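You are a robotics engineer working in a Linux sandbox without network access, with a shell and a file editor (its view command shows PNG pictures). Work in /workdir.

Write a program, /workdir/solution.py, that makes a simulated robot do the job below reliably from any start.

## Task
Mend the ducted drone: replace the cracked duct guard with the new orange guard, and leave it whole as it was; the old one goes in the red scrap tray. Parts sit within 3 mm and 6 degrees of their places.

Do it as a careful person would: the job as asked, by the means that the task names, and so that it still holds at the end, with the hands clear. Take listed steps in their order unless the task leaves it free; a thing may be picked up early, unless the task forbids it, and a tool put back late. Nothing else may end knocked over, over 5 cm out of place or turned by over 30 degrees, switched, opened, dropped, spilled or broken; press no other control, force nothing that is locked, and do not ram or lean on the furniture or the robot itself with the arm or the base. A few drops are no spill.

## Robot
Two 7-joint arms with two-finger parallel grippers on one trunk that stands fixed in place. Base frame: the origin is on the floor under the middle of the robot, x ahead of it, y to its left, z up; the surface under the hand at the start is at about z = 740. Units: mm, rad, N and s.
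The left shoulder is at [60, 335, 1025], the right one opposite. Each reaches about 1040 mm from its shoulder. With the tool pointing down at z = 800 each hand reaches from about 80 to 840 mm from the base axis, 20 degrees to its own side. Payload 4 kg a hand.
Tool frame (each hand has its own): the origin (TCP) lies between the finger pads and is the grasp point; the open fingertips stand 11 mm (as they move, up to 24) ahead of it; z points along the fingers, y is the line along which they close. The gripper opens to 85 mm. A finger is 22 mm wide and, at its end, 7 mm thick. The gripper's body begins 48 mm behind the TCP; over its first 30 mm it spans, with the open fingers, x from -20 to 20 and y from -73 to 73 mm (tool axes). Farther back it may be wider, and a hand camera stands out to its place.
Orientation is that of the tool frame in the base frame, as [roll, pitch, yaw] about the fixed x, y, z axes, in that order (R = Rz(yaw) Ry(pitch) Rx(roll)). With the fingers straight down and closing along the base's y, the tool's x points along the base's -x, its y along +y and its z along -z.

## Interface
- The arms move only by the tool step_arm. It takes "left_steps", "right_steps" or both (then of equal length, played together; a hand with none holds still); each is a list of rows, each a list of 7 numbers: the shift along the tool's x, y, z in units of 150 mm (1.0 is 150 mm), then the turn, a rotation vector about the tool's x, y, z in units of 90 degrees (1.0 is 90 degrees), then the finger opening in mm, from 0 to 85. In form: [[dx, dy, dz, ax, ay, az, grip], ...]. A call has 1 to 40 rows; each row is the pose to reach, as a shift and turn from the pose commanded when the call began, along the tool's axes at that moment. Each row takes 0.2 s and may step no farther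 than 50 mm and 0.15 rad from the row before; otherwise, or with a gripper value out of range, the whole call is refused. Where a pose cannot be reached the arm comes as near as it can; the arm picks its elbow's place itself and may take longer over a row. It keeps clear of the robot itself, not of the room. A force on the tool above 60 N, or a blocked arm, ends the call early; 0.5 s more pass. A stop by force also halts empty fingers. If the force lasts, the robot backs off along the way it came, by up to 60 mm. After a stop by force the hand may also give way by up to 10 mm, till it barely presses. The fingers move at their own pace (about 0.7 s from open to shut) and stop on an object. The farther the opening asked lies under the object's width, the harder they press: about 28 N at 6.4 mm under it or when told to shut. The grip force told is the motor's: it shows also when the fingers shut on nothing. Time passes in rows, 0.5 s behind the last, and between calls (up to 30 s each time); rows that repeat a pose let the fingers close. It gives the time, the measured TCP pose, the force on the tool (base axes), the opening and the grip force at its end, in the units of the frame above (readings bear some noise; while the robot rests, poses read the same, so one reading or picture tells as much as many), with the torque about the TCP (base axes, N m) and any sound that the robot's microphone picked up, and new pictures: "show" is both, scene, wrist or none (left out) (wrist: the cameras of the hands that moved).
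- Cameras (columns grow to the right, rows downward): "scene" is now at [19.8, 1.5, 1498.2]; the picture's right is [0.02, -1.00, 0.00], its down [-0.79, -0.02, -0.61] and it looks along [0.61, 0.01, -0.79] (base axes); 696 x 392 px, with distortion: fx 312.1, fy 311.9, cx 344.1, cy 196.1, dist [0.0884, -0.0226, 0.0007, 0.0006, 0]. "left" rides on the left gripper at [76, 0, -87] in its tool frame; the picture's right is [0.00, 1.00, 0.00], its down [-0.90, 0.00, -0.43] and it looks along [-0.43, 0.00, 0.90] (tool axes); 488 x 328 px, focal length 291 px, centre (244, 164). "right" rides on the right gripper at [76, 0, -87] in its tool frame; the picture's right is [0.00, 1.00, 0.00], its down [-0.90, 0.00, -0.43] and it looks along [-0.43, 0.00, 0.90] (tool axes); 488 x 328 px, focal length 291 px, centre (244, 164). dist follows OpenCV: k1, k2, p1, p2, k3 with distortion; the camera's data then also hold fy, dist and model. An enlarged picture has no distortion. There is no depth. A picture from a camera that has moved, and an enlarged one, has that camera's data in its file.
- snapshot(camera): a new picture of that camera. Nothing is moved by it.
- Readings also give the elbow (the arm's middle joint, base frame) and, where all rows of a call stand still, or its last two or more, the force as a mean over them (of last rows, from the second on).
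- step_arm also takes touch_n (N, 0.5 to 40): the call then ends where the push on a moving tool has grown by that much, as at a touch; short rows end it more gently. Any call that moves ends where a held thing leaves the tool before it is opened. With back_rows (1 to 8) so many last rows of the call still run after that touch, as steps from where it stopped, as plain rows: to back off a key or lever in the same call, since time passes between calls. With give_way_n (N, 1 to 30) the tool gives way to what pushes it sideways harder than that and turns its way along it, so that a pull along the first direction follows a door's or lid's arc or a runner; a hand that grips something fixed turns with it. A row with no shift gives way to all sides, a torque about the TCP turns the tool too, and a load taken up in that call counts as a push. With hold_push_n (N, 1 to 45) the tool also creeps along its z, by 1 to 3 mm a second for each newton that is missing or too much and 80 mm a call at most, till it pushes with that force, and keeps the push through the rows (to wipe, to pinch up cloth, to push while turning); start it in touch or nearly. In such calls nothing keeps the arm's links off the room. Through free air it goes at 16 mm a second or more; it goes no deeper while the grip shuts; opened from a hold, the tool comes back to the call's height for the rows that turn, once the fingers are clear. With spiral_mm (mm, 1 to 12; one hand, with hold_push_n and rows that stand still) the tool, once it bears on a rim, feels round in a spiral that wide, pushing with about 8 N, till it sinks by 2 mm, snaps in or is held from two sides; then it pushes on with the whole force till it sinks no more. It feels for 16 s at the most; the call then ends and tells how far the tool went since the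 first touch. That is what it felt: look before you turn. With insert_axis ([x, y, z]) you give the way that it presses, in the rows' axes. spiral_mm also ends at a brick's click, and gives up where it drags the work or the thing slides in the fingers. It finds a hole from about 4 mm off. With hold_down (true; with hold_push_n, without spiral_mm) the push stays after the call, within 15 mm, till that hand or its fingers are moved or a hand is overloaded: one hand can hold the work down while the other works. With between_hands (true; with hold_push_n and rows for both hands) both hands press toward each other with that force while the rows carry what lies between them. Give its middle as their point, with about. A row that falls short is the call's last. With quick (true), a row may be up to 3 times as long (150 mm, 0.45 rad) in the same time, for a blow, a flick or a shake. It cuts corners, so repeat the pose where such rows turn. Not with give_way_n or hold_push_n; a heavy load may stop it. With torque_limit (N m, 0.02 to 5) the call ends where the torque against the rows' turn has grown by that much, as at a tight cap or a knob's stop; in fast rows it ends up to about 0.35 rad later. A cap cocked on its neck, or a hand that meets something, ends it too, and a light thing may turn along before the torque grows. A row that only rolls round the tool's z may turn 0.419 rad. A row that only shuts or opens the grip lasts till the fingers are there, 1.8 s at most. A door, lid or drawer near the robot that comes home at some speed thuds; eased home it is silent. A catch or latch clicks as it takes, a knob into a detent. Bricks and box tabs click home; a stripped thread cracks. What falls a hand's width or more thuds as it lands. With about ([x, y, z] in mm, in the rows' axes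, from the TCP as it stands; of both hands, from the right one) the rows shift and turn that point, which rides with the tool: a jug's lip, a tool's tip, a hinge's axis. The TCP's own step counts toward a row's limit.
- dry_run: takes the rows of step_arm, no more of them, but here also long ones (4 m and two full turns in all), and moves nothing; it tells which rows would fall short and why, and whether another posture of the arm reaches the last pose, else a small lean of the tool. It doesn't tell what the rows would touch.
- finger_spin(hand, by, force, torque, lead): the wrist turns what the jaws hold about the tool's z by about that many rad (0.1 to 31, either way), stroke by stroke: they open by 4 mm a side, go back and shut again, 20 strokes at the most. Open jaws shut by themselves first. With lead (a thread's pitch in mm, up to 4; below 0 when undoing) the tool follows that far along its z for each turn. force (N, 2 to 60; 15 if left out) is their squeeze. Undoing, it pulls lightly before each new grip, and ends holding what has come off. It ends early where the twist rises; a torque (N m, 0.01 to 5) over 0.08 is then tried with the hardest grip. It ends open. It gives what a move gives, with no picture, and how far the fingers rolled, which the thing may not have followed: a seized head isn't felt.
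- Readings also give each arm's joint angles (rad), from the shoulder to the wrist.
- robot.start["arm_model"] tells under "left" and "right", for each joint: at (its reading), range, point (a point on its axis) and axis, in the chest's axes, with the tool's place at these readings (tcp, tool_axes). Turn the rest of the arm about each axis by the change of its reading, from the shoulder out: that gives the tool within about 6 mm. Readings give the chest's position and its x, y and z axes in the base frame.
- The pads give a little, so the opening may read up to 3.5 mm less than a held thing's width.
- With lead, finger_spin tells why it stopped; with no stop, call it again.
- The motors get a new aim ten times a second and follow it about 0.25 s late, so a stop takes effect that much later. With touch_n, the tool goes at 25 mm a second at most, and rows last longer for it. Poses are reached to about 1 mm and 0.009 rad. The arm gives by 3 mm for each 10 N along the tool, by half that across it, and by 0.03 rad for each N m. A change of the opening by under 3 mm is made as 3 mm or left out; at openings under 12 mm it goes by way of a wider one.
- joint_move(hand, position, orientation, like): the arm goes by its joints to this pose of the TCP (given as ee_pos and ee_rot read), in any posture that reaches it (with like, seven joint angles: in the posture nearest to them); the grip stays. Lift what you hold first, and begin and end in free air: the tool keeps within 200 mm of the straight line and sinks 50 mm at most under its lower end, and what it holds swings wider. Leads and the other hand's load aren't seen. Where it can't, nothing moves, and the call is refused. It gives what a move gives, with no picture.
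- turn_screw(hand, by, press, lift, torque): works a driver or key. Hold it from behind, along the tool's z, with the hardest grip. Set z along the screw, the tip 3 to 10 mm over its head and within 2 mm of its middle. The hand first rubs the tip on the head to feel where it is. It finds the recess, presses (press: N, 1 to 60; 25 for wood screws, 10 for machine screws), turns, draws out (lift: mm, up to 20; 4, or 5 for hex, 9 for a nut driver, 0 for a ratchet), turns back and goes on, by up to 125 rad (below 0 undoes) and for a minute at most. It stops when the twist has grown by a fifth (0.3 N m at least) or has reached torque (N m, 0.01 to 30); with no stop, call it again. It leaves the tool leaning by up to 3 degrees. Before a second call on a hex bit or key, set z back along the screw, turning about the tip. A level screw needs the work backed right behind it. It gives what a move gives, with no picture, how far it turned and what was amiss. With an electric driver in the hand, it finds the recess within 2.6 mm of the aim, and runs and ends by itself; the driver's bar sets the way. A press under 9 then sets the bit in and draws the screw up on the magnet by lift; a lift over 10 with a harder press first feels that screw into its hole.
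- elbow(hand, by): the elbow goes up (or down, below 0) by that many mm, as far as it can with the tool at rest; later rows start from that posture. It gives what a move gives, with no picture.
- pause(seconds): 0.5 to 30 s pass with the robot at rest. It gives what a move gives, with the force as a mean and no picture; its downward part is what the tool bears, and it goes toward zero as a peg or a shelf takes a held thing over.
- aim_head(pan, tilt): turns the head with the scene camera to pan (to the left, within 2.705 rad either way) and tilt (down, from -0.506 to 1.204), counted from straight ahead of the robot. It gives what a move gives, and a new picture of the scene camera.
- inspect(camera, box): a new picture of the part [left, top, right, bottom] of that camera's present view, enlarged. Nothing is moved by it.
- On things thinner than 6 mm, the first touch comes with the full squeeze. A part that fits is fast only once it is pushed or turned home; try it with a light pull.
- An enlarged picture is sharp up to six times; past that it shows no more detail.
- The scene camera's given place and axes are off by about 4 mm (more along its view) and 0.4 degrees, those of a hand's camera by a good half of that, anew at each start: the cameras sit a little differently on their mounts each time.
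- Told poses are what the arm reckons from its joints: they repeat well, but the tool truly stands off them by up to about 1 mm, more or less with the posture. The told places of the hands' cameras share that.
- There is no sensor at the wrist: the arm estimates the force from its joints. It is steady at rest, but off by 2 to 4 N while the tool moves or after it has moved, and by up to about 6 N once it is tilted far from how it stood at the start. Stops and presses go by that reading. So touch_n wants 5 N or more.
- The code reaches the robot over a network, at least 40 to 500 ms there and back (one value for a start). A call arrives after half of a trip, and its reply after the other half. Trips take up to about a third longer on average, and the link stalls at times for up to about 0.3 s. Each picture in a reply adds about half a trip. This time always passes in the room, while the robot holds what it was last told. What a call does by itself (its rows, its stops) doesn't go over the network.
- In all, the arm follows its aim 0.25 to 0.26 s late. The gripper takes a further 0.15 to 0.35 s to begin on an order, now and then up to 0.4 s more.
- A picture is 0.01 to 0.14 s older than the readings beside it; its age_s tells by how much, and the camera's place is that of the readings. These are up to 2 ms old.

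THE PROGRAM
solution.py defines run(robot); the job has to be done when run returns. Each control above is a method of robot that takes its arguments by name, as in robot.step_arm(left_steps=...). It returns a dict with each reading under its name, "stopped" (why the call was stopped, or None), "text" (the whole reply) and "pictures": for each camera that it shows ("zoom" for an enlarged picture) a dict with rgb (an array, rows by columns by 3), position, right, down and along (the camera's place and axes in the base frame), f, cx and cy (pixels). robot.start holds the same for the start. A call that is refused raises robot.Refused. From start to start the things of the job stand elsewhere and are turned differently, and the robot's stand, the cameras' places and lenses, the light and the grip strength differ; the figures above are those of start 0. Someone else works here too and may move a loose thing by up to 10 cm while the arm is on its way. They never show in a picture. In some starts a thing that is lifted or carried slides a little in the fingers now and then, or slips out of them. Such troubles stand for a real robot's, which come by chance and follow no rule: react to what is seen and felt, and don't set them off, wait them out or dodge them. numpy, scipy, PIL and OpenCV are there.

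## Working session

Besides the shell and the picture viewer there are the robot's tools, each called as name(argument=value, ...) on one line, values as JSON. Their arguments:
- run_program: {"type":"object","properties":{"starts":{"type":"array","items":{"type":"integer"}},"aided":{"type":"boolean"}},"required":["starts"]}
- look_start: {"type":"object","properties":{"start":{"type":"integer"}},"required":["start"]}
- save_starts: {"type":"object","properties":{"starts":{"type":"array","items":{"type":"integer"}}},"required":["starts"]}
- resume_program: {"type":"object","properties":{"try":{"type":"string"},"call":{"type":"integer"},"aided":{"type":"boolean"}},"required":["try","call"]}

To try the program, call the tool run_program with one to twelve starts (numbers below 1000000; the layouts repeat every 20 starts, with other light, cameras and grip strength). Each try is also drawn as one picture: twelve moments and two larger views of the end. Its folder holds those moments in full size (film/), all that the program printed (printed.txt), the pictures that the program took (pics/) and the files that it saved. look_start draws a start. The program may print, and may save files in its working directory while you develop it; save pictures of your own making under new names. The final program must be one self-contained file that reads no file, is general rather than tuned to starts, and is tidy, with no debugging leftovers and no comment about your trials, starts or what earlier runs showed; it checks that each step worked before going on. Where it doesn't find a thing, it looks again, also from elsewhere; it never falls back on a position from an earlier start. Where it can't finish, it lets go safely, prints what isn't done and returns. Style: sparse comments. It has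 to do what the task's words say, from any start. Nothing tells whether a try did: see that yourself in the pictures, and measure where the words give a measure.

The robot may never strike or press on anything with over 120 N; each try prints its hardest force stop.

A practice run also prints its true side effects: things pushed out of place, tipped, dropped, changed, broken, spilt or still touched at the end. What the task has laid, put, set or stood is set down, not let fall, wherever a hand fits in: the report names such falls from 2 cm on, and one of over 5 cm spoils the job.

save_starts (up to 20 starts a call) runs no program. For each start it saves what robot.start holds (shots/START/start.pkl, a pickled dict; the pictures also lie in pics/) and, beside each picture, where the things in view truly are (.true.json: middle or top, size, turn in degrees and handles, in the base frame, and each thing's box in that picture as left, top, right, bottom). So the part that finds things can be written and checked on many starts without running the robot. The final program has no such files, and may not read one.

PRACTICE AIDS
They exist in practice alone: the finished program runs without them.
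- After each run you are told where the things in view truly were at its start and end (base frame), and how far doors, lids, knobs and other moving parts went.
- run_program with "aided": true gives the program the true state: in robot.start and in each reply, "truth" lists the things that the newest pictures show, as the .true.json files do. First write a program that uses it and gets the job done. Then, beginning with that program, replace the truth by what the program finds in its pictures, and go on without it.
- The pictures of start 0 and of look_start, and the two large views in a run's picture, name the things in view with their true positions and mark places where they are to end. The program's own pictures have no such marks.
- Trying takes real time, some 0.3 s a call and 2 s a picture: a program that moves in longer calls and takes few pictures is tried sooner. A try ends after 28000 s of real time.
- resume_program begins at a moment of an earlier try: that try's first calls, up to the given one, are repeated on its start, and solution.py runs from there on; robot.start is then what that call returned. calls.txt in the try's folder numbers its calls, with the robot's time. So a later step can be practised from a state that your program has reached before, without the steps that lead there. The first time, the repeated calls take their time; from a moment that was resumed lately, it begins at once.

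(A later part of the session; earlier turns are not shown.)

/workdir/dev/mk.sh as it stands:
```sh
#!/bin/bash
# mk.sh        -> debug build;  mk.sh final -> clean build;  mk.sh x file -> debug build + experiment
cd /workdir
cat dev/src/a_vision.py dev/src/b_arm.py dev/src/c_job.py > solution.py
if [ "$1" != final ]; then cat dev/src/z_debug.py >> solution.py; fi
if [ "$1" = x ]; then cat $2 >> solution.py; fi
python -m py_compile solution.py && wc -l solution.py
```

```bash
cd /workdir && cat dev/src/c_job.py
```

```text
# ---------------------------------------------------------------- the job

# A grip is on a point of the part, with the hand turned about the part's axis and leaning from it.
# An overturned part is taken by its edge. Heights over the seat: at entry the part first meets the drone,
# at hover it is lined up. margin: the room it is carried with, in case it slides in the fingers.
Grip = namedtuple("Grip", "point width open turns leans")
Kind = namedtuple("Kind", "main edge top entry hover margin snaps")
SLIGHT, STEEP = range(-24, 25, 6), range(84, 193, 12)
CANOPY = Kind(Grip((0, 0, 10), 30, 50, (0, 180), SLIGHT), Grip((0, 0, 1.3), 46, 60, range(0, 360, 15), STEEP),
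              top=28, entry=7, hover=20, margin=18, snaps=True)
PROPELLER = Kind(Grip((0, 0, 7.8), 12, 26, range(0, 360, 20), SLIGHT), Grip((-24, 0, 3), 10, 26, (60, 180, 300), STEEP),
                 top=16, entry=7, hover=18, margin=14, snaps=True)
GUARD = Kind(Grip((-45, 0, 8), 25, 38, range(0, 360, 90), SLIGHT), None,
             top=24, entry=14, hover=30, margin=32, snaps=False)

AHEAD = (600, 0)
MEETING = (400, 0, 920)
STANDING = (99, 99, 1.5, 0.4, 0.4, 99)


class Part(Body):
    """A part and its seat, which is given in the axes of the drone's frame."""

    def __init__(self, name, shape, kind, seat, at):
        super().__init__(name, shape, at)
        self.kind, self.seat = kind, seat
        self.grip, self.depot, self.tried = kind.main, None, []

    def hand_on(self, grip, turn, lean):
        """The pose of a hand that holds it, in its own frame."""
        if grip is self.kind.main:
            tip = pose(z=0.1 * abs(lean), pitch=-lean)
        else:
            tip = pose(pitch=-lean) @ pose(x=-4, z=-4 - 4 * abs(np.sin(np.radians(lean))))
        return pose(yaw=turn) @ pose(*grip.point) @ tip @ DOWN @ pose(z=-fingertip(grip.width))

    @property
    def middle(self):
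        return apply(self.pose, (0, 0, self.kind.top / 2))

    @property
    def heights(self):
        """Its lowest and its highest point."""
        tilt = np.radians(tilt_of(self.pose))
        half = self.shape.radius * np.sin(tilt) + self.kind.top / 2 * abs(np.cos(tilt))
        return self.middle[2] - half, self.middle[2] + half


class Job:
    def __init__(self, robot):
        self.robot = robot
        self.arms = self.left, self.right = Arm(robot, "left"), Arm(robot, "right")
        self.head = None
        self.frame = Body("drone", frame_shape(), pose(*AHEAD, FRAME_Z))
        self.tray = Body("scrap tray", TrayShape(), pose(*AHEAD, BOARD_Z))
        self.old = Part("cracked guard", guard_shape("grey"), GUARD, pose(), self.frame.pose)
        self.new = Part("orange guard", guard_shape("orange"), GUARD, pose(), pose(*AHEAD, BOARD_Z))
        self.parts, self.seated, self.spots = [self.old, self.new], [self.old], []

    # ---- seeing

    def group(self, body):
        """The bodies that move with this one, put level unless it has fallen."""
        if body is not self.frame and body not in self.seated:
            body.pose = body.pose if body.fallen else level(body.pose)
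            return [body]
        self.frame.pose = level(self.frame.pose)
        for part in self.seated:
            part.pose = self.frame.pose @ part.seat
        return [self.frame] + self.seated

    def others(self, body=None):
        return [other for other in [self.frame, self.tray, self.left.fingers, self.right.fingers] + self.parts
                if other is not body]

    def match(self, views, bodies, pivot=None):
        if bodies[0] is self.tray:
            views = [view.reds() for view in views]
        return Match(views, bodies, self.others(), level(bodies[0].pose) if pivot is None else pivot)

    def follow(self, views, body):
        """Finds a body close to where it is thought to be."""
        group = self.group(body)
        if body.fallen:
            match = FreeMatch(views, group, self.others(), body.pose)
            return match.search((8, 8, 8, 12, 12, 12), (4, 4, 4, 8, 8, 20), guesses=3).accept()
        turn = min(np.degrees(10 / group[0].shape.radius), 30)
        if not self.match(views, group).search((16, 16, 0, 0, 0, turn), STANDING).accept():
            return False
        if body in self.seated:
            match = self.match(views, [body]).search((1, 1, 0, 0, 0, 0), (1, 1, 1, 0.3, 0.3, 2))
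            if not match.accept() and match.quality < 0.25 and body.kind.snaps:
                self.seated.remove(body)
                raise Trouble(f"the {body.name} has left its seat")
        return True

    def scan(self, camera, body, middle, reach):
        """Looks for a body, turned any way, within reach of a place."""
        lead = self.group(body)[0]
        known = lead.pose
        lead.pose = pose(*middle, known[2, 3], yaw=yaw_of(known))
        view = camera.view(lead.pose, reach + lead.shape.radius)
        match = self.match([view], self.group(body))
        match.search((reach, reach, 0, 0, 0, lead.shape.period / 2), (99, 99, 3, 0.6, 0.6, 99), guesses=8)
        found = match.accept()
        ray = lead.pose[:3, 3] - view.eye
        place = view.eye + ray * (known[2, 3] - view.eye[2]) / ray[2]
        lead.pose = pose(*place, yaw=yaw_of(lead.pose)) if found else known
        lead.turn_near(yaw_of(known))
        self.group(body)
        return found

    def peer(self, body, place):
        """Looks for a body with a free hand from above; a loose part may lie at any slant."""
        arm = min(self.arms, key=lambda arm: (arm.load is not None, -arm.side * place[1]))
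        self.clear_view(arm)

        def view(place, height, aside, radius):
            arm.travel(self.lookout(arm, place + (0, aside), height), 880, grip=85)
            return arm.camera.view(pose(*place, FRAME_Z - 10), radius + body.shape.radius)

        if body not in self.parts or body in self.seated:
            view(place, 210, 0, 0)
            return self.scan(arm.camera, body, place, 90)
        far = view(place, 210, 0, 90)
        match = any_pose([far], body, self.others(body), (*place, FRAME_Z), (100, 100, 42), guesses=16)
        if match.quality < 0.3:
            return False
        ray = apply(match.placed(match.step)[0][1], (0, 0, body.kind.top / 2)) - far.eye
        middle = far.eye + ray * (FRAME_Z - far.eye[2]) / ray[2]
        near = [view(middle[:2], 100 + body.shape.radius, aside, 25) for aside in (-40, 40)]
        match = any_pose(near, body, self.others(body), middle, (22, 22, 45), guesses=8)
        if not match.accept():
            return False
        body.pose, body.fallen = match.bodies[0].pose, True
        return True

    def search(self, body):
        """Looks round the place where a body was last, and all over the table."""
        if body.fallen:
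            body.pose = pose(*body.middle[:2], (TABLE_Z + BOARD_Z) / 2, yaw=yaw_of(body.pose))
        last = self.group(body)[0].pose[:2, 3]
        tiles = sorted(itertools.product((330, 600), (-400, -130, 130, 400)), key=lambda tile: norm(tile - last))
        if body.fallen and any(self.peer(body, last + way) for way in ((0, 0), (-40, 0))):
            return
        self.clear_view()
        for tile in [last] + tiles:
            if self.scan(self.head, body, tile, 140) and (not body.fallen or self.peer(body, body.pose[:2, 3])):
                return
        if not any(self.peer(body, last + way) for way in ((20, 0), (0, 100), (0, -100), (-120, 0))):
            raise Trouble(f"the {body.name} is not to be seen")

    def clear_view(self, spared=None):
        """Takes the arms out of the way, all but the spared one."""
        for arm in self.arms:
            if arm is not spared and arm.load:
                x, y, z = (380, 380 * arm.side, FRAME_Z + 30) - arm.load.pose[:3, 3]
                arm.travel(pose(x, y, z) @ arm.aim, self.floor(arm))
            elif arm is not spared and gap(arm.hand, arm.home) > 10:
                arm.rest()

    def lookout(self, arm, place, height):
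        """The hand's pose for looking at a place from above."""
        above = pose(x=45 - 0.35 * height, z=height)
        hands = (pose(*place, BOARD_Z + 30, pitch=-lean) @ above @ DOWN for lean in range(0, 61, 3))
        return min(hands, key=lambda hand: max(arm.stretch(hand), WRIST_REACH))

    def approach(self, arm, body, hover, focus, grip=None):
        """Brings the hand to hover() and finds the body from there; follows it if it has been moved."""
        for _ in range(6):
            self.clear_view(arm)
            arm.travel(hover(), self.floor(arm), grip)
            views = [arm.camera.view(at, radius) for at, radius in focus()]
            if arm.load:
                self.check_hold(arm, views[-1])
            if not self.follow(views, body):
                self.search(body)
                if body.fallen:
                    raise Trouble(f"the {body.name} does not stand where it stood")
            elif gap(hover(), arm.hand) < 12 and angle(hover(), arm.hand) < 8:
                return views
        raise Trouble(f"the {body.name} cannot be made out from close by")

    def check_hold(self, arm, view):
        """Measures how the load sits in the fingers."""
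        part, pivot = arm.load, arm.hand @ pose(z=fingertip(arm.opening) - 4)
        match, sigma = self.match([view], [part], pivot), (5, 0.6, 5, 1.5, 15, 30)
        match.search((2, 0, 2, 0, 3, 0), sigma)
        for span in [(12, 0, 12, 0, 30, 0)] + [(6, 0, 6, 0, 0, 60), (10, 0, 10, 0, 30, 60)] * (part.kind is PROPELLER):
            if match.quality < 0.65 and part.grip is part.kind.main:
                match.search(span, sigma, guesses=4)
        if match.quality < (0.5 if part.grip is part.kind.main else 0.7):
            free = FreeMatch([view], [part], self.others(), pivot).search((8, 4, 8, 30, 30, 30), (6, 2, 6, 30, 30, 30), 6)
            match = max(match, free, key=lambda match: match.quality)
        if abs(arm.opening - part.grip.width) > 4 or not match.accept():
            raise Trouble(f"the {part.name} is no longer well held")
        arm.hold = inv(arm.hand) @ part.pose

    def view_from_above(self, arm, body, height):
        return self.approach(arm, body, lambda: self.lookout(arm, body.pose[:2, 3], height),
                             lambda: [(body.pose, 0.7 * height)], grip=85)[0]

    def views_of_drone(self):
        """Pictures of the whole drone from several heights, each taken only when asked for."""
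        return (self.view_from_above(self.nearer_arm(), self.frame, height) for height in (128, 150, 110))

    def survey(self):
        for arm in self.arms:
            arm.rest()
            arm.calibrate()
        self.head = Camera(self.robot, "scene", self.robot.aim_head(pan=0.0, tilt=0.95)["pictures"]["scene"])
        for body in (self.frame, self.tray, self.new):
            self.search(body)
        self.spots, from_afar = self.free_spots(), self.frame.pose
        propellers = [("green propeller", propeller_shape("green"), PROPELLER),
                      ("white propeller", propeller_shape("white"), PROPELLER)]
        seats = [(pose(z=20.1), [("canopy", canopy_shape(), CANOPY)])] + [(pose(*duct, 14), propellers) for duct in DUCTS]
        for view in self.views_of_drone():
            seats = [(seat, options) for seat, options in seats if not self.note_part(view, seat, options)]
            if not seats:
                if gap(self.frame.pose, from_afar) < 18:
                    self.head.shift((self.frame.pose - from_afar)[:3, 3])
                return
        raise Trouble("the drone's canopy and propellers are not all to be seen")

    def note_part(self, view, seat, options):
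        """Notes which of these parts is on a seat, and how it is turned."""
        parts = [Part(name, shape, kind, seat, self.frame.pose @ seat) for name, shape, kind in options]
        span = (1, 1, 0, 0, 0, parts[0].shape.period / 2)
        best = max((self.match([view], [part]).search(span, (1, 1, 1, 0.3, 0.3, 99), guesses=4) for part in parts),
                   key=lambda match: match.quality)
        if not best.accept():
            return False
        part = best.bodies[0]
        part.seat = seat @ pose(yaw=yaw_of(inv(self.frame.pose) @ part.pose))
        self.parts.append(part)
        self.seated.append(part)
        return True

    def sits(self, view, part):
        """Whether the picture shows a part within 2.5 mm and 5 degrees of its seat."""
        match = self.match([view], [part]).search((2, 2, 0, 0, 0, 4), (2, 2, 1, 0.5, 0.5, 5))
        return match.accept() and gap(part.pose, self.seat_of(part)) < 2.5 and angle(part.pose, self.seat_of(part)) < 5

    def unseated(self, parts):
        """Those of the parts that no picture of the drone shows on their seats."""
        for view in self.views_of_drone():
            self.match([view], [self.frame]).search((1, 1, 0, 0, 0, 0), (1, 1, 1, 0.3, 0.3, 1)).accept()
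            parts = [part for part in parts if not self.sits(view, part)]
            if not parts:
                break
        return parts

    def scrapped(self):
        """Whether the cracked guard is seen lying within the tray's walls."""
        view = self.view_from_above(self.right, self.old, 190)
        if not self.follow([view], self.tray):
            self.search(self.tray)
        ducts = apply(inv(self.tray.pose) @ self.old.pose, [(*duct, 0) for duct in DUCTS])
        return np.abs(ducts).max() < 70

    def free_spots(self):
        """Bare places on the table between the robot and the drone, the handiest first."""
        x, y = self.frame.pose[:2, 3]
        view = self.head.view(pose(x - 230, y, TABLE_Z), 260)
        busy = norm(view.directions, axis=2)
        disc = np.array([(u, v, 0) for u in range(-50, 51, 3) for v in range(-50, 51, 3) if np.hypot(u, v) < 50])
        spots = [np.array([u, v, TABLE_Z]) for u in x - np.arange(175, 300, 10) for v in y + np.arange(-240, 241, 10)]
        side = self.nearer_arm().side
        return sorted(spots, key=lambda spot: norm(spot[:2] - (x, y + 30 * side))
                      + 3000 * np.mean(lookup(busy, view.project(spot + disc)[None]) > 0.6))

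    # ---- handling

    def nearer_arm(self):
        return self.left if self.frame.pose[1, 3] > 0 else self.right

    def floor(self, arm):
        """The height at which the hand and its load pass over everything."""
        top = max([FRAME_Z + 27] + [part.heights[1] for part in self.parts if part is not arm.load])
        if arm.load:
            return top + arm.load.kind.margin + arm.hand[2, 3] - arm.load.heights[0]
        return top + 40

    def seat_of(self, part):
        return level(self.frame.pose @ part.seat)

    def usual_grasp(self, arm, part):
        """The hand's pose for gripping a standing part, leaning just enough to reach both it and its seat."""
        turn = yaw_of(part.seat)
        if part not in self.seated:
            part.turn_near(turn + arm.handy_yaw)
        for lean in range(0, 21, 2):
            hand = part.hand_on(part.kind.main, wrap(turn, 180) - turn if part.kind is CANOPY else -turn, lean)
            if max(arm.stretch(raised(at @ hand, 30)) for at in (self.seat_of(part), part.pose)) < WRIST_REACH:
                break
        return level(part.pose) @ hand

    def blocked(self, part, grip, hands, others):
        """For each pose of the open hand, how many of its points would meet something on the way in."""
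        outline = np.vstack([fronts(hand_shape(grip.open)), (0, 0, -500)])
        points = np.array([apply(hand, outline) for hand in hands])
        behind = np.repeat(points[:, -1], len(outline), axis=0)
        points = points.reshape(-1, 3)
        met = points[:, 2] < max(part.heights[0], TABLE_Z) if part.heights[0] < BOARD_Z + 10 else points[:, 2] < BOARD_Z
        for body in others:
            met |= body.shape.hides(apply(inv(body.pose), points), apply(inv(body.pose), behind), slack=-1)
        return met.reshape(len(hands), -1).sum(1)

    def choose_grip(self, arm, part):
        """Of all grips on a fallen part, the one that keeps the hand most upright and clear of other things."""
        others = [body for body in self.parts + [self.frame, self.tray] if body is not part]
        options = []
        for grip in filter(None, (part.kind.main, part.kind.edge)):
            ways = [(turn, lean) for turn in grip.turns for lean in grip.leans]
            hands = [part.pose @ part.hand_on(grip, *way) for way in ways]
            for way, hand, blocked in zip(ways, hands, self.blocked(part, grip, hands, others)):
                tilt = tilt_of(hand @ DOWN)
                cost = ((abs(way[1]) if grip is part.kind.main else 60 + 0.5 * tilt) + 3 * max(tilt - 24, 0)
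                        + 20 * np.sqrt(blocked) + 0.15 * angle(hand, arm.home)
                        + max(arm.stretch(raised(hand, 30)) - WRIST_REACH, 0)
                        + 25 * sum(angle(hand, tried) < 20 and gap(hand, tried) < 15 for tried in part.tried))
                options.append((cost, grip, way))
        cost, part.grip, way = min(options, key=lambda option: option[0])
        if cost > 220:
            raise Trouble(f"the {part.name} lies where no hand gets at it")
        part.tried.append(part.pose @ part.hand_on(part.grip, *way))
        return part.hand_on(part.grip, *way)

    def close_on(self, arm, part, grip, grasp, short):
        """Goes from the pose short to the grasp and shuts the fingers."""
        arm.settle(short, 0.9)
        if not arm.go(grasp, pace=4, touch_n=8):
            raise Trouble(f"the fingers met something on their way to the {part.name}")
        arm.settle(grasp, 0.6)
        arm.go(grip=max(grip.width - 15, 0), wait=5, contact=True)
        if abs(arm.opening - grip.width) > 3.5:
            raise Trouble(f"the fingers did not shut on the {part.name}")
        arm.load, arm.hold, part.grip = part, inv(arm.hand) @ part.pose, grip

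    def pick(self, arm, part):
        grip = part.kind.main
        clear = part.kind.top - grip.point[2] + 3
        self.approach(arm, part, lambda: raised(self.usual_grasp(arm, part), clear + 15),
                      lambda: [(part.pose, part.shape.radius + 22)], grip=grip.open)
        grasp = self.usual_grasp(arm, part)
        self.close_on(arm, part, grip, grasp, raised(grasp, clear))
        if part not in self.seated:
            part.depot = level(part.pose)
            return
        self.seated.remove(part)
        if not arm.lift():
            self.seated.append(part)
            raise Trouble(f"the {part.name} does not come off")

    def pick_fallen(self, arm, part):
        hand = self.choose_grip(arm, part)
        self.clear_view(arm)
        arm.travel(part.pose @ hand @ pose(z=-45), self.floor(arm) + 15, part.grip.open, gently=True)
        if not self.follow([arm.camera.view(part.pose, part.shape.radius + 15)], part):
            raise Trouble(f"the {part.name} does not lie as it seemed to")
        self.close_on(arm, part, part.grip, part.pose @ hand, part.pose @ hand @ pose(z=-35))
        if not arm.lift():
            self.let_go(arm)
            raise Trouble(f"the {part.name} is caught")
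        part.fallen = False
        self.check_hold(arm, arm.camera.view(part.pose, part.shape.radius + 10))

    def hand_over(self, giver, taker, part):
        """One hand holds an overturned part out by its edge, the other takes it the usual way."""
        side, main = giver.side, part.kind.main
        ours, theirs = giver.hand[:3, 2], -part.pose[:3, 2]
        half = np.arccos(np.clip(ours @ theirs, -1, 1)) / 2
        ways = [(0, -side * np.sin(half), -np.cos(half)), (0, side * np.sin(half), -np.cos(half)), (0, 0, -1)]
        turn = Rotation.align_vectors(ways, [ours, theirs, giver.hand[:3, 0]], weights=(1, 1, 0.02))[0]
        show = pose(*MEETING)
        show[:3, :3] = turn.as_matrix() @ giver.hand[:3, :3]
        taker.rest()
        giver.swing(show, MEETING[2])
        self.check_hold(giver, giver.camera.view(part.pose, part.shape.radius + 10))
        holds = [part.hand_on(main, turn, 0) for turn in main.turns]
        hands = [part.pose @ hold for hold in holds]
        blocked = self.blocked(part, main, hands, [Body("hand", hand_shape(giver.opening), giver.hand)])
        hold = holds[np.argmin(blocked + [0.05 * angle(hand, taker.home) for hand in hands])]
        taker.go(grip=main.open, wait=3)
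        taker.swing(part.pose @ hold @ pose(z=-130), MEETING[2])
        taker.go(part.pose @ hold @ pose(z=-35), pace=15)
        match = FreeMatch([taker.camera.view(part.pose, part.shape.radius + 15)], [part], self.others(), part.pose)
        if not match.search((5, 5, 5, 8, 8, 8), (2, 2, 2, 5, 5, 10), guesses=3).accept():
            raise Trouble(f"the {taker.name} hand does not see the {part.name} that is held out to it")
        opening = part.grip.open
        self.close_on(taker, part, main, part.pose @ hold, part.pose @ hold @ pose(z=-25))
        giver.load = None
        giver.go(grip=opening, wait=4, contact=True)
        giver.go(giver.aim @ pose(z=-120), pace=15, contact=True)
        giver.rest()
        taker.swing(pose(*MEETING[:2], MEETING[2] - 20) @ DOWN, MEETING[2])

    def let_go(self, arm):
        part, arm.load = arm.load, None
        arm.go(grip=part.grip.open, wait=4, contact=True)
        arm.go(raised(arm.aim, part.kind.top - part.grip.point[2] + 18), pace=12, contact=True)

    def set_down(self, arm, target):
        part = arm.load
        arm.settle(arm.carrying(raised(target, 4)), 1.5)
        arm.go(arm.carrying(raised(target, -0.8)), pace=1.2, touch_n=7, contact=True)
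        self.let_go(arm)
        if not self.follow([arm.camera.view(part.pose, part.shape.radius + 15)], part):
            raise Trouble(f"the {part.name} does not stand where it was set down")

    def parking_place(self, arm, part):
        others = [body for body in self.parts + [self.frame, self.tray] if body is not part]
        for spot in self.spots:
            if (all(norm(spot[:2] - body.pose[:2, 3]) > 1.15 * body.shape.radius + 42 for body in others)
                    and arm.stretch(pose(*spot) @ pose(z=90) @ DOWN) < WRIST_REACH):
                return pose(*spot, yaw=yaw_of(part.seat))
        raise Trouble(f"there is no room for the {part.name}")

    def park(self, arm, part):
        target = self.parking_place(arm, part)
        arm.prefer(target)
        arm.travel(arm.carrying(raised(target, 25)), self.floor(arm))
        self.check_hold(arm, arm.camera.view(part.pose, 40))
        self.set_down(arm, target)

    def scrap(self, arm, part):
        arm.prefer(self.tray.pose)
        self.approach(arm, self.tray, lambda: arm.carrying(raised(level(self.tray.pose), 50)),
                      lambda: [(self.tray.pose, 150)])
        self.set_down(arm, raised(level(self.tray.pose), TRAY_FLOOR))

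    def engaged(self, arm, part):
        self.check_hold(arm, arm.camera.view(part.pose, part.shape.radius + 5))
        return gap(part.pose, self.seat_of(part)) < 4.3 and angle(part.pose, self.seat_of(part)) < 3

    def push_home(self, arm, part):
        """Lowers the load onto its seat, feels for the hole if it lands on the rim, and presses it in."""
        kind, seat, arm.heard = part.kind, self.seat_of(part), ""
        arm.settle(arm.carrying(raised(seat, kind.entry + 1.5)), 0.45)
        arm.go(arm.carrying(raised(seat, 2.5)), pace=1, touch_n=7, contact=True)
        if not self.engaged(arm, part):
            if not kind.snaps or angle(part.pose, seat) > 3:
                return False
            arm.press(9, spiral_mm=3)
            if "snap" not in arm.heard and not self.engaged(arm, part):
                return False
        for force in (21, 26, 31) if kind.snaps else (5,):
            if "snap" not in arm.heard:
                arm.press(force)
        return "snap" in arm.heard or not kind.snaps

    def fit(self, arm, part):
        kind = part.kind

        def focus():
            return [(self.frame.pose, 90)] + [(raised(self.seat_of(part), 8), 36)] * kind.snaps

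        for _ in range(4):
            arm.prefer(self.seat_of(part))
            self.approach(arm, self.frame, lambda: arm.carrying(raised(self.seat_of(part), kind.hover)), focus)
            if self.push_home(arm, part) or not arm.lift():
                self.seated.append(part)
                return self.let_go(arm)
        raise Trouble(f"the {part.name} does not go onto its seat")

    def fit_guard(self, arm, part):
        """Fits the guard and notes how it sits, within its play round the motors."""
        self.fit(arm, part)
        if self.unseated([part]):
            raise Trouble(f"the {part.name} does not sit right")
        seat = inv(self.frame.pose) @ part.pose
        part.seat = pose(*np.clip(seat[:2, 3], -0.6, 0.6), yaw=np.clip(yaw_of(seat), -0.5, 0.5))

    def put_aside(self, arm, part):
        """Lowers a load that is badly held till it touches down."""
        if part is self.old:
            target = raised(level(self.tray.pose), TRAY_FLOOR)
        else:
            target = part.depot if part is self.new else self.parking_place(arm, part)
        arm.prefer(target)
        hand = arm.carrying(target)
        if tilt_of(hand @ DOWN) > 30:
            hand = raised(pose(*target[:3, 3]) @ DOWN, 45)
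        arm.travel(raised(hand, 30), self.floor(arm) + 10)
        arm.go(raised(hand, -8 if part.grip is part.kind.main else -20), pace=2, touch_n=6, contact=True)

    def free_hand(self, arm):
        part = arm.load
        if not part:
            if gap(arm.hand, arm.home) > 10:
                arm.go(grip=min(max(arm.grip, arm.opening + 12), 85), wait=4, contact=True)
                arm.go(arm.aim @ pose(z=-50), pace=8, contact=True)
            return
        if arm.opening > part.grip.width - 4 and part not in self.seated:
            if arm.lift():
                self.clear_view(arm)
                self.put_aside(arm, part)
            elif gap(part.pose, self.seat_of(part)) < 8:
                self.seated.append(part)
        self.let_go(arm)

    def free_hands(self):
        for arm in sorted(self.arms, key=lambda arm: arm.load is not None):
            self.free_hand(arm)

    def recover(self, part):
        """Frees the hands and finds the part anew."""
        self.free_hands()
        part.fallen = part not in self.seated
        self.search(part)

    def move(self, arm, part, deliver):
        """Picks a part up and delivers it; after a mishap it starts anew from where the part is then."""
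        other = self.left if arm is self.right else self.right
        for attempt in range(7):
            try:
                if attempt:
                    self.recover(part)
                if part in self.seated and deliver == self.fit:
                    return
                (self.pick_fallen if part.fallen else self.pick)(arm, part)
                if part.grip is part.kind.edge:
                    self.hand_over(arm, other, part)
                    self.park(other, part)
                    if deliver == self.park:
                        return
                    self.pick(arm, part)
                return deliver(arm, part)
            except Trouble as trouble:
                print("Once more, as", trouble)
        raise Trouble(f"the {part.name} could not be brought to its place")

    def mend(self):
        self.survey()
        small = [part for part in self.parts if part.kind.snaps]
        for part in small:
            self.move(self.nearer_arm(), part, self.park)
        self.move(self.right, self.old, self.scrap)
        self.move(self.left, self.new, self.fit_guard)
        for part in small[::-1]:
            self.move(self.nearer_arm(), part, self.fit)
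        if not self.scrapped():
            self.move(self.right, self.old, self.scrap)
        return self.unseated(self.seated)

    def to_do(self):
        steps = [f"put the {part.name} on" for part in self.parts if part is not self.old and part not in self.seated]
        in_tray = self.old not in self.seated and gap(self.old.pose, self.tray.pose) < 35
        return ["put the cracked guard in the scrap tray"] * (not in_tray) + steps


def run(robot):
    job = Job(robot)
    try:
        for part in job.mend():
            print(f"Not sure: the {part.name} is not seen squarely on its seat.")
    except (Trouble, robot.Refused) as trouble:
        print(f"Not done, as {trouble}. Still to do: {'; '.join(job.to_do()) or 'the last check'}.")
    for arm in job.arms:
        try:
            if arm.load:
                job.free_hand(arm)
            arm.rest()
        except (Trouble, robot.Refused) as trouble:
            print(f"The {arm.name} hand is not clear, as {trouble}.")
```

```bash
cd /workdir && dev/mk.sh && cat dev/log.sh dev/drops.py && ls runs | tail -20
```

```text
1430 solution.py
#!/bin/bash
f=runs/$1/log.txt; [ -f $f ] || f=runs/$1/printed.txt
cut -c1-300 $f | sed 's/ el=\[[^]]*\]//; s/ j7=[0-9.]*//; s/step_ //; s/ step=\[[^]]*\]//; s/ ([0-9.]*s)//'
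import sys,re,glob
for f in sorted(glob.glob('runs/%s_*/log.txt'%sys.argv[1])):
    print('---',f.split('/')[1])
    L=open(f).read().split('\n'); last=None
    for i,l in enumerate(L):
        if l.startswith('DROP'): print(' ',l)
        elif l.startswith('Once more') and 'as drop' not in l: print('     !',l[14:90])
        elif l.startswith('== recover'):
            t=eval(l[l.index('['):]); t=sorted({(tuple(int(v) for v in c),int(y),int(k)) for c,z,y,k in t})
            t=[x for x in t if x[2]>0 or x[0][2] not in (803,)] or t
            if t!=last: print('     ',t)
            last=t
018_start17
018_start18
018_start19
018_start20
018_start21
018_start22
018_start23
018_start30
018_start36
018_start4
018_start5
019_start21
020_start40
020_start42
020_start43
020_start45
020_start46
020_start51
020_start55
020_start57
```

run_program(starts=[4,5,15,17,18,19,20,21,22,23,30,36], aided=true)

```text
start 4: the program ran to its end; ended at 476 s after 258 calls; force stops 0; side effects: none; picture: runs/021_start4/film.png
truly, at the start (base frame, mm): orange guard middle [568.0, 157.0, 760.0], turned 136.0 degrees; green propeller middle [715.0, -112.0, 803.0], turned -90.0 degrees; white propeller middle [715.0, -22.0, 803.0], turned -90.0 degrees; green propeller middle [625.0, -22.0, 803.0], turned -90.0 degrees; white propeller middle [625.0, -112.0, 803.0], turned -90.0 degrees; blue camera canopy middle [670.0, -60.0, 815.0], turned -90.0 degrees; cracked duct guard middle [670.0, -60.0, 793.0], turned -90.0 degrees; red scrap tray top [675.0, -310.0, 752.0], turned -90.0 degrees; red scrap tray middle [675.0, -310.0, 759.0], turned -90.0 degrees; ducted drone middle [670.0, -60.0, 778.0], turned -90.0 degrees; beige repair board middle [705.0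, -60.0, 744.0], turned -90.0 degrees
truly, at the end (base frame, mm): orange guard middle [671.0, -59.0, 793.0], turned 90.0 degrees; green propeller middle [716.0, -111.0, 803.0], turned -90.0 degrees; white propeller middle [716.0, -21.0, 803.0], turned -91.0 degrees; green propeller middle [626.0, -21.0, 803.0], turned -90.0 degrees; white propeller middle [626.0, -111.0, 803.0], turned -90.0 degrees; blue camera canopy middle [671.0, -59.0, 815.0], turned -90.0 degrees; cracked duct guard middle [676.0, -309.0, 764.0], turned -90.0 degrees; red scrap tray top [675.0, -310.0, 752.0], turned -90.0 degrees; green swab tube middle [525.0, 655.0, 780.0], turned -90.0 degrees; red scrap tray middle [675.0, -310.0, 759.0], turned -90.0 degrees; blue spray bottle middle [525.0, 720.0, 787.0], turned -90.0 degrees

start 5: the program ran to its end; ended at 455 s after 247 calls; force stops 0; side effects: none; picture: runs/021_start5/film.png
truly, at the start (base frame, mm): orange guard middle [591.0, 230.0, 760.0], turned -49.0 degrees; green propeller middle [715.0, -62.0, 803.0], turned -90.0 degrees; white propeller middle [715.0, 28.0, 803.0], turned -90.0 degrees; green propeller middle [625.0, 28.0, 803.0], turned -90.0 degrees; white propeller middle [625.0, -62.0, 803.0], turned -90.0 degrees; blue camera canopy middle [670.0, -10.0, 815.0], turned -90.0 degrees; cracked duct guard middle [670.0, -10.0, 793.0], turned -90.0 degrees; red scrap tray top [675.0, -260.0, 752.0], turned -90.0 degrees; red scrap tray middle [675.0, -260.0, 759.0], turned -90.0 degrees; ducted drone middle [670.0, -10.0, 778.0], turned -90.0 degrees; beige repair board middle [705.0, -10.0, 744.0], turned -90.0 degrees
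truly, at the end (base frame, mm): orange guard middle [671.0, -10.0, 793.0], turned -90.0 degrees; green propeller middle [716.0, -61.0, 803.0], turned -90.0 degrees; white propeller middle [715.0, 29.0, 803.0], turned -90.0 degrees; green propeller middle [625.0, 29.0, 803.0], turned -90.0 degrees; white propeller middle [626.0, -61.0, 803.0], turned -90.0 degrees; blue camera canopy middle [670.0, -9.0, 815.0], turned -91.0 degrees; cracked duct guard middle [677.0, -259.0, 764.0], turned -90.0 degrees; red scrap tray top [675.0, -260.0, 752.0], turned -90.0 degrees; red scrap tray middle [675.0, -260.0, 759.0], turned -90.0 degrees; green swab tube middle [525.0, 705.0, 780.0], turned -90.0 degrees

start 15: the program ran to its end; ended at 461 s after 244 calls; force stops 0; side effects: none; picture: runs/021_start15/film.png
truly, at the start (base frame, mm): orange guard middle [603.0, 81.0, 760.0], turned -158.0 degrees; green propeller middle [665.0, -162.0, 803.0], turned -90.0 degrees; white propeller middle [665.0, -72.0, 803.0], turned -90.0 degrees; green propeller middle [575.0, -72.0, 803.0], turned -90.0 degrees; white propeller middle [575.0, -162.0, 803.0], turned -90.0 degrees; blue camera canopy middle [620.0, -110.0, 815.0], turned -90.0 degrees; cracked duct guard middle [620.0, -110.0, 793.0], turned -90.0 degrees; red scrap tray top [625.0, -360.0, 752.0], turned -90.0 degrees; red scrap tray middle [625.0, -360.0, 759.0], turned -90.0 degrees; ducted drone middle [620.0, -110.0, 778.0], turned -90.0 degrees; beige repair board middle [655.0, -110.0, 744.0], turned -90.0 degrees
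truly, at the end (base frame, mm): orange guard middle [621.0, -110.0, 793.0], turned -180.0 degrees; green propeller middle [666.0, -161.0, 803.0], turned -90.0 degrees; white propeller middle [666.0, -71.0, 803.0], turned -90.0 degrees; green propeller middle [576.0, -71.0, 803.0], turned -90.0 degrees; white propeller middle [576.0, -161.0, 803.0], turned -90.0 degrees; blue camera canopy middle [621.0, -109.0, 815.0], turned -90.0 degrees; cracked duct guard middle [626.0, -358.0, 764.0], turned -90.0 degrees; red scrap tray top [625.0, -360.0, 752.0], turned -90.0 degrees; green swab tube middle [475.0, 605.0, 780.0], turned -90.0 degrees; red scrap tray middle [625.0, -360.0, 759.0], turned -90.0 degrees; blue spray bottle middle [475.0, 670.0, 787.0], turned -90.0 degrees; ducted drone middle [621.0, -109.0, 778.0], turned -90.0 degrees

start 17: the program ran to its end; ended at 358 s after 231 calls; force stops 0; side effects: none; picture: runs/021_start17/film.png
truly, at the start (base frame, mm): orange guard middle [592.0, 240.0, 760.0], turned -4.0 degrees; green propeller middle [665.0, -12.0, 803.0], turned -90.0 degrees; white propeller middle [665.0, 78.0, 803.0], turned -90.0 degrees; green propeller middle [575.0, 78.0, 803.0], turned -90.0 degrees; white propeller middle [575.0, -12.0, 803.0], turned -90.0 degrees; blue camera canopy middle [620.0, 40.0, 815.0], turned -90.0 degrees; cracked duct guard middle [620.0, 40.0, 793.0], turned -90.0 degrees; red scrap tray top [625.0, -210.0, 752.0], turned -90.0 degrees; ducted drone middle [620.0, 40.0, 778.0], turned -90.0 degrees; red scrap tray middle [625.0, -210.0, 759.0], turned -90.0 degrees; beige repair board middle [655.0, 40.0, 744.0], turned -90.0 degrees
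truly, at the end (base frame, mm): orange guard middle [621.0, 40.0, 793.0], turned 0.0 degrees; green propeller middle [666.0, -12.0, 803.0], turned -89.0 degrees; white propeller middle [666.0, 78.0, 803.0], turned -90.0 degrees; green propeller middle [576.0, 78.0, 803.0], turned -90.0 degrees; white propeller middle [576.0, -12.0, 803.0], turned -90.0 degrees; blue camera canopy middle [621.0, 40.0, 815.0], turned -90.0 degrees; cracked duct guard middle [626.0, -211.0, 764.0], turned -90.0 degrees; red scrap tray top [625.0, -210.0, 752.0], turned -90.0 degrees; red scrap tray middle [625.0, -210.0, 759.0], turned -90.0 degrees; green swab tube middle [475.0, 755.0, 780.0], turned -90.0 degrees

start 18: the program ran to its end; ended at 520 s after 283 calls; force stops 0; side effects: none; picture: runs/021_start18/film.png
truly, at the start (base frame, mm): orange guard middle [508.0, 240.0, 760.0], turned -109.0 degrees; green propeller middle [615.0, -62.0, 803.0], turned -90.0 degrees; white propeller middle [615.0, 28.0, 803.0], turned -90.0 degrees; green propeller middle [525.0, 28.0, 803.0], turned -90.0 degrees; white propeller middle [525.0, -62.0, 803.0], turned -90.0 degrees; blue camera canopy middle [570.0, -10.0, 815.0], turned -90.0 degrees; cracked duct guard middle [570.0, -10.0, 793.0], turned -90.0 degrees; red scrap tray top [575.0, -260.0, 752.0], turned -90.0 degrees; red scrap tray middle [575.0, -260.0, 759.0], turned -90.0 degrees; ducted drone middle [570.0, -10.0, 778.0], turned -90.0 degrees; beige repair board middle [605.0, -10.0, 744.0], turned -90.0 degrees
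truly, at the end (base frame, mm): orange guard middle [571.0, -10.0, 793.0], turned 180.0 degrees; green propeller middle [616.0, -62.0, 803.0], turned -90.0 degrees; white propeller middle [616.0, 28.0, 803.0], turned -91.0 degrees; green propeller middle [526.0, 28.0, 803.0], turned -90.0 degrees; white propeller middle [525.0, -62.0, 803.0], turned -91.0 degrees; blue camera canopy middle [571.0, -10.0, 815.0], turned -90.0 degrees; cracked duct guard middle [577.0, -261.0, 764.0], turned 0.0 degrees; red scrap tray top [575.0, -260.0, 752.0], turned -90.0 degrees; red scrap tray middle [575.0, -260.0, 759.0], turned -90.0 degrees; green swab tube middle [425.0, 705.0, 780.0], turned -90.0 degrees

start 19: the program ran to its end; ended at 508 s after 275 calls; force stops 0; side effects: none; picture: runs/021_start19/film.png
truly, at the start (base frame, mm): orange guard middle [582.0, 262.0, 760.0], turned 152.0 degrees; green propeller middle [615.0, -62.0, 803.0], turned -90.0 degrees; white propeller middle [615.0, 28.0, 803.0], turned -90.0 degrees; green propeller middle [525.0, 28.0, 803.0], turned -90.0 degrees; white propeller middle [525.0, -62.0, 803.0], turned -90.0 degrees; blue camera canopy middle [570.0, -10.0, 815.0], turned -90.0 degrees; cracked duct guard middle [570.0, -10.0, 793.0], turned -90.0 degrees; red scrap tray top [575.0, -260.0, 752.0], turned -90.0 degrees; red scrap tray middle [575.0, -260.0, 759.0], turned -90.0 degrees; ducted drone middle [570.0, -10.0, 778.0], turned -90.0 degrees; beige repair board middle [605.0, -10.0, 744.0], turned -90.0 degrees
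truly, at the end (base frame, mm): orange guard middle [571.0, -9.0, 793.0], turned 90.0 degrees; green propeller middle [616.0, -61.0, 803.0], turned -89.0 degrees; white propeller middle [616.0, 29.0, 803.0], turned -90.0 degrees; green propeller middle [526.0, 29.0, 803.0], turned -90.0 degrees; white propeller middle [526.0, -61.0, 803.0], turned -90.0 degrees; blue camera canopy middle [571.0, -9.0, 815.0], turned -90.0 degrees; cracked duct guard middle [576.0, -259.0, 764.0], turned -90.0 degrees; red scrap tray top [575.0, -260.0, 752.0], turned -90.0 degrees; red scrap tray middle [575.0, -260.0, 759.0], turned -90.0 degrees; green swab tube middle [425.0, 705.0, 780.0], turned -90.0 degrees

start 20: the program ran to its end; ended at 442 s after 262 calls; force stops 0; side effects: none; picture: runs/021_start20/film.png
truly, at the start (base frame, mm): orange guard middle [664.0, 227.0, 760.0], turned -121.0 degrees; green propeller middle [615.0, -62.0, 803.0], turned -90.0 degrees; white propeller middle [615.0, 28.0, 803.0], turned -90.0 degrees; green propeller middle [525.0, 28.0, 803.0], turned -90.0 degrees; white propeller middle [525.0, -62.0, 803.0], turned -90.0 degrees; blue camera canopy middle [570.0, -10.0, 815.0], turned -90.0 degrees; cracked duct guard middle [570.0, -10.0, 793.0], turned -90.0 degrees; red scrap tray top [575.0, -260.0, 752.0], turned -90.0 degrees; ducted drone middle [570.0, -10.0, 778.0], turned -90.0 degrees; beige repair board middle [605.0, -10.0, 744.0], turned -90.0 degrees; red scrap tray middle [575.0, -260.0, 759.0], turned -90.0 degrees
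truly, at the end (base frame, mm): orange guard middle [571.0, -9.0, 793.0], turned -180.0 degrees; green propeller middle [616.0, -61.0, 803.0], turned -90.0 degrees; white propeller middle [616.0, 29.0, 803.0], turned -90.0 degrees; green propeller middle [526.0, 29.0, 803.0], turned -90.0 degrees; white propeller middle [526.0, -61.0, 803.0], turned -90.0 degrees; blue camera canopy middle [571.0, -10.0, 815.0], turned -90.0 degrees; cracked duct guard middle [577.0, -260.0, 764.0], turned -90.0 degrees; red scrap tray top [575.0, -260.0, 752.0], turned -90.0 degrees; red scrap tray middle [575.0, -260.0, 759.0], turned -90.0 degrees; green swab tube middle [425.0, 705.0, 780.0], turned -90.0 degrees

start 21: the program ran to its end; ended at 446 s after 245 calls; force stops 0; side effects: none; picture: runs/021_start21/film.png
truly, at the start (base frame, mm): orange guard middle [495.0, 288.0, 760.0], turned 154.0 degrees; green propeller middle [615.0, -62.0, 803.0], turned -90.0 degrees; white propeller middle [615.0, 28.0, 803.0], turned -90.0 degrees; green propeller middle [525.0, 28.0, 803.0], turned -90.0 degrees; white propeller middle [525.0, -62.0, 803.0], turned -90.0 degrees; blue camera canopy middle [570.0, -10.0, 815.0], turned -90.0 degrees; cracked duct guard middle [570.0, -10.0, 793.0], turned -90.0 degrees; red scrap tray top [575.0, -260.0, 752.0], turned -90.0 degrees; red scrap tray middle [575.0, -260.0, 759.0], turned -90.0 degrees; ducted drone middle [570.0, -10.0, 778.0], turned -90.0 degrees; beige repair board middle [605.0, -10.0, 744.0], turned -90.0 degrees
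truly, at the end (base frame, mm): orange guard middle [571.0, -10.0, 793.0], turned 90.0 degrees; green propeller middle [615.0, -61.0, 803.0], turned -90.0 degrees; white propeller middle [615.0, 29.0, 803.0], turned -91.0 degrees; green propeller middle [526.0, 29.0, 803.0], turned -90.0 degrees; white propeller middle [525.0, -61.0, 803.0], turned -90.0 degrees; blue camera canopy middle [570.0, -10.0, 815.0], turned -91.0 degrees; cracked duct guard middle [578.0, -259.0, 764.0], turned -90.0 degrees; red scrap tray top [575.0, -260.0, 752.0], turned -90.0 degrees; red scrap tray middle [575.0, -260.0, 759.0], turned -90.0 degrees; green swab tube middle [425.0, 705.0, 780.0], turned -90.0 degrees; blue spray bottle middle [425.0, 770.0, 787.0], turned -90.0 degrees

start 22: the program ran to its end; ended at 395 s after 263 calls; force stops 0; side effects: none; picture: runs/021_start22/film.png
truly, at the start (base frame, mm): orange guard middle [590.0, 238.0, 760.0], turned 159.0 degrees; green propeller middle [715.0, -112.0, 803.0], turned -90.0 degrees; white propeller middle [715.0, -22.0, 803.0], turned -90.0 degrees; green propeller middle [625.0, -22.0, 803.0], turned -90.0 degrees; white propeller middle [625.0, -112.0, 803.0], turned -90.0 degrees; blue camera canopy middle [670.0, -60.0, 815.0], turned -90.0 degrees; cracked duct guard middle [670.0, -60.0, 793.0], turned -90.0 degrees; red scrap tray top [675.0, -310.0, 752.0], turned -90.0 degrees; ducted drone middle [670.0, -60.0, 778.0], turned -90.0 degrees; beige repair board middle [705.0, -60.0, 744.0], turned -90.0 degrees; red scrap tray middle [675.0, -310.0, 759.0], turned -90.0 degrees
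truly, at the end (base frame, mm): orange guard middle [671.0, -60.0, 793.0], turned 90.0 degrees; green propeller middle [716.0, -111.0, 803.0], turned -90.0 degrees; white propeller middle [715.0, -21.0, 803.0], turned -92.0 degrees; green propeller middle [626.0, -21.0, 803.0], turned -90.0 degrees; white propeller middle [626.0, -111.0, 803.0], turned -90.0 degrees; blue camera canopy middle [671.0, -60.0, 815.0], turned -90.0 degrees; cracked duct guard middle [676.0, -311.0, 764.0], turned -90.0 degrees; red scrap tray top [675.0, -310.0, 752.0], turned -90.0 degrees; green swab tube middle [525.0, 655.0, 780.0], turned -90.0 degrees; red scrap tray middle [675.0, -310.0, 759.0], turned -90.0 degrees; blue spray bottle middle [525.0, 720.0, 787.0], turned -90.0 degrees

start 23: the program ran to its end; ended at 379 s after 236 calls; force stops 0; side effects: none; picture: runs/021_start23/film.png
truly, at the start (base frame, mm): orange guard middle [465.0, 342.0, 760.0], turned -153.0 degrees; green propeller middle [615.0, 38.0, 803.0], turned -90.0 degrees; white propeller middle [615.0, 128.0, 803.0], turned -90.0 degrees; green propeller middle [525.0, 128.0, 803.0], turned -90.0 degrees; white propeller middle [525.0, 38.0, 803.0], turned -90.0 degrees; blue camera canopy middle [570.0, 90.0, 815.0], turned -90.0 degrees; cracked duct guard middle [570.0, 90.0, 793.0], turned -90.0 degrees; red scrap tray top [575.0, -160.0, 752.0], turned -90.0 degrees; red scrap tray middle [575.0, -160.0, 759.0], turned -90.0 degrees; ducted drone middle [570.0, 90.0, 778.0], turned -90.0 degrees; beige repair board middle [605.0, 90.0, 744.0], turned -90.0 degrees
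truly, at the end (base frame, mm): orange guard middle [571.0, 89.0, 793.0], turned -180.0 degrees; green propeller middle [616.0, 38.0, 803.0], turned -90.0 degrees; white propeller middle [616.0, 128.0, 803.0], turned -90.0 degrees; green propeller middle [526.0, 128.0, 803.0], turned -90.0 degrees; white propeller middle [526.0, 38.0, 803.0], turned -90.0 degrees; blue camera canopy middle [571.0, 90.0, 815.0], turned -89.0 degrees; cracked duct guard middle [577.0, -160.0, 764.0], turned -90.0 degrees; red scrap tray top [575.0, -160.0, 752.0], turned -90.0 degrees; red scrap tray middle [575.0, -160.0, 759.0], turned -90.0 degrees; ducted drone middle [571.0, 90.0, 778.0], turned -90.0 degrees; beige repair board middle [605.0, 90.0, 744.0], turned -90.0 degrees

start 30: the program ran to its end; ended at 385 s after 245 calls; force stops 0; side effects: none; picture: runs/021_start30/film.png
truly, at the start (base frame, mm): orange guard middle [624.0, 266.0, 760.0], turned 77.0 degrees; green propeller middle [715.0, 38.0, 803.0], turned -90.0 degrees; white propeller middle [715.0, 128.0, 803.0], turned -90.0 degrees; green propeller middle [625.0, 128.0, 803.0], turned -90.0 degrees; white propeller middle [625.0, 38.0, 803.0], turned -90.0 degrees; blue camera canopy middle [670.0, 90.0, 815.0], turned -90.0 degrees; cracked duct guard middle [670.0, 90.0, 793.0], turned -90.0 degrees; red scrap tray top [675.0, -160.0, 752.0], turned -90.0 degrees; ducted drone middle [670.0, 90.0, 778.0], turned -90.0 degrees; beige repair board middle [705.0, 90.0, 744.0], turned -90.0 degrees; red scrap tray middle [675.0, -160.0, 759.0], turned -90.0 degrees
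truly, at the end (base frame, mm): orange guard middle [670.0, 89.0, 793.0], turned 90.0 degrees; green propeller middle [716.0, 38.0, 803.0], turned -90.0 degrees; white propeller middle [715.0, 128.0, 803.0], turned -90.0 degrees; green propeller middle [625.0, 128.0, 803.0], turned -90.0 degrees; white propeller middle [626.0, 38.0, 803.0], turned -90.0 degrees; blue camera canopy middle [670.0, 90.0, 815.0], turned -89.0 degrees; cracked duct guard middle [676.0, -160.0, 764.0], turned -90.0 degrees; red scrap tray top [675.0, -160.0, 752.0], turned -90.0 degrees; red scrap tray middle [675.0, -160.0, 759.0], turned -90.0 degrees

start 36: the program ran to its end; ended at 507 s after 278 calls; force stops 0; side effects: none; picture: runs/021_start36/film.png
truly, at the start (base frame, mm): orange guard middle [577.0, 307.0, 760.0], turned 101.0 degrees; green propeller middle [715.0, -12.0, 803.0], turned -90.0 degrees; white propeller middle [715.0, 78.0, 803.0], turned -90.0 degrees; green propeller middle [625.0, 78.0, 803.0], turned -90.0 degrees; white propeller middle [625.0, -12.0, 803.0], turned -90.0 degrees; blue camera canopy middle [670.0, 40.0, 815.0], turned -90.0 degrees; cracked duct guard middle [670.0, 40.0, 793.0], turned -90.0 degrees; red scrap tray top [675.0, -210.0, 752.0], turned -90.0 degrees; ducted drone middle [670.0, 40.0, 778.0], turned -90.0 degrees; red scrap tray middle [675.0, -210.0, 759.0], turned -90.0 degrees; beige repair board middle [705.0, 40.0, 744.0], turned -90.0 degrees
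truly, at the end (base frame, mm): orange guard middle [671.0, 40.0, 793.0], turned 90.0 degrees; green propeller middle [716.0, -12.0, 803.0], turned -90.0 degrees; white propeller middle [716.0, 78.0, 803.0], turned -90.0 degrees; green propeller middle [626.0, 78.0, 803.0], turned -90.0 degrees; white propeller middle [626.0, -12.0, 803.0], turned -89.0 degrees; blue camera canopy middle [671.0, 40.0, 815.0], turned -89.0 degrees; cracked duct guard middle [676.0, -210.0, 764.0], turned -90.0 degrees; red scrap tray top [675.0, -210.0, 752.0], turned -90.0 degrees; red scrap tray middle [675.0, -210.0, 759.0], turned -90.0 degrees
```

```bash
cd /workdir && cp -r dev/src dev/src_v5 && python dev/drops.py 021; grep -c "SPIRAL" runs/021_*/log.txt; grep -h "left the tool" runs/021_*/log.txt | cut -c1-200
```

```text
--- 021_start15
--- 021_start17
--- 021_start18
     ! the cracked guard slipped out of the fingers
      [((570, -76, 801), -89, 30)]
--- 021_start19
     ! the orange guard slipped out of the fingers
      [((582, 223, 760), 143, 0)]
--- 021_start20
--- 021_start21
--- 021_start22
--- 021_start23
--- 021_start30
--- 021_start36
     ! the canopy slipped out of the fingers
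      [((569, 57, 762), -90, 0)]
--- 021_start4
--- 021_start5
runs/021_start15/log.txt:0
runs/021_start17/log.txt:0
runs/021_start18/log.txt:0
runs/021_start19/log.txt:1
runs/021_start20/log.txt:1
runs/021_start21/log.txt:0
runs/021_start22/log.txt:1
runs/021_start23/log.txt:0
runs/021_start30/log.txt:0
runs/021_start36/log.txt:1
runs/021_start4/log.txt:2
runs/021_start5/log.txt:2
#100 t=199.7 step_ r rows=18 p=[527.4, -104.6, 873.3] F=[1.5, 0.3, 0.2] op=9.2 gf=0.1 el=[325.0, -280.0, 1348.0] j7=2.457 stopped in row 8 (right hand): the held thing left the tool; the commanded pos
#120 t=233.4 step_ l rows=18 p=[549.0, 145.1, 871.3] F=[-0.6, -1.4, -1.1] op=10.4 gf=0.1 el=[318.0, 273.0, 1352.0] j7=1.936 stopped in row 9 (left hand): the held thing left the tool; the commanded po
#236 t=389.5 step_ l rows=15 p=[610.0, 50.0, 860.0] F=[1.9, -0.7, 0.2] op=14.9 gf=0.2 el=[384.0, 238.0, 1277.0] j7=2.473 stopped in row 11 (left hand): the held thing left the tool; the commanded pose
```

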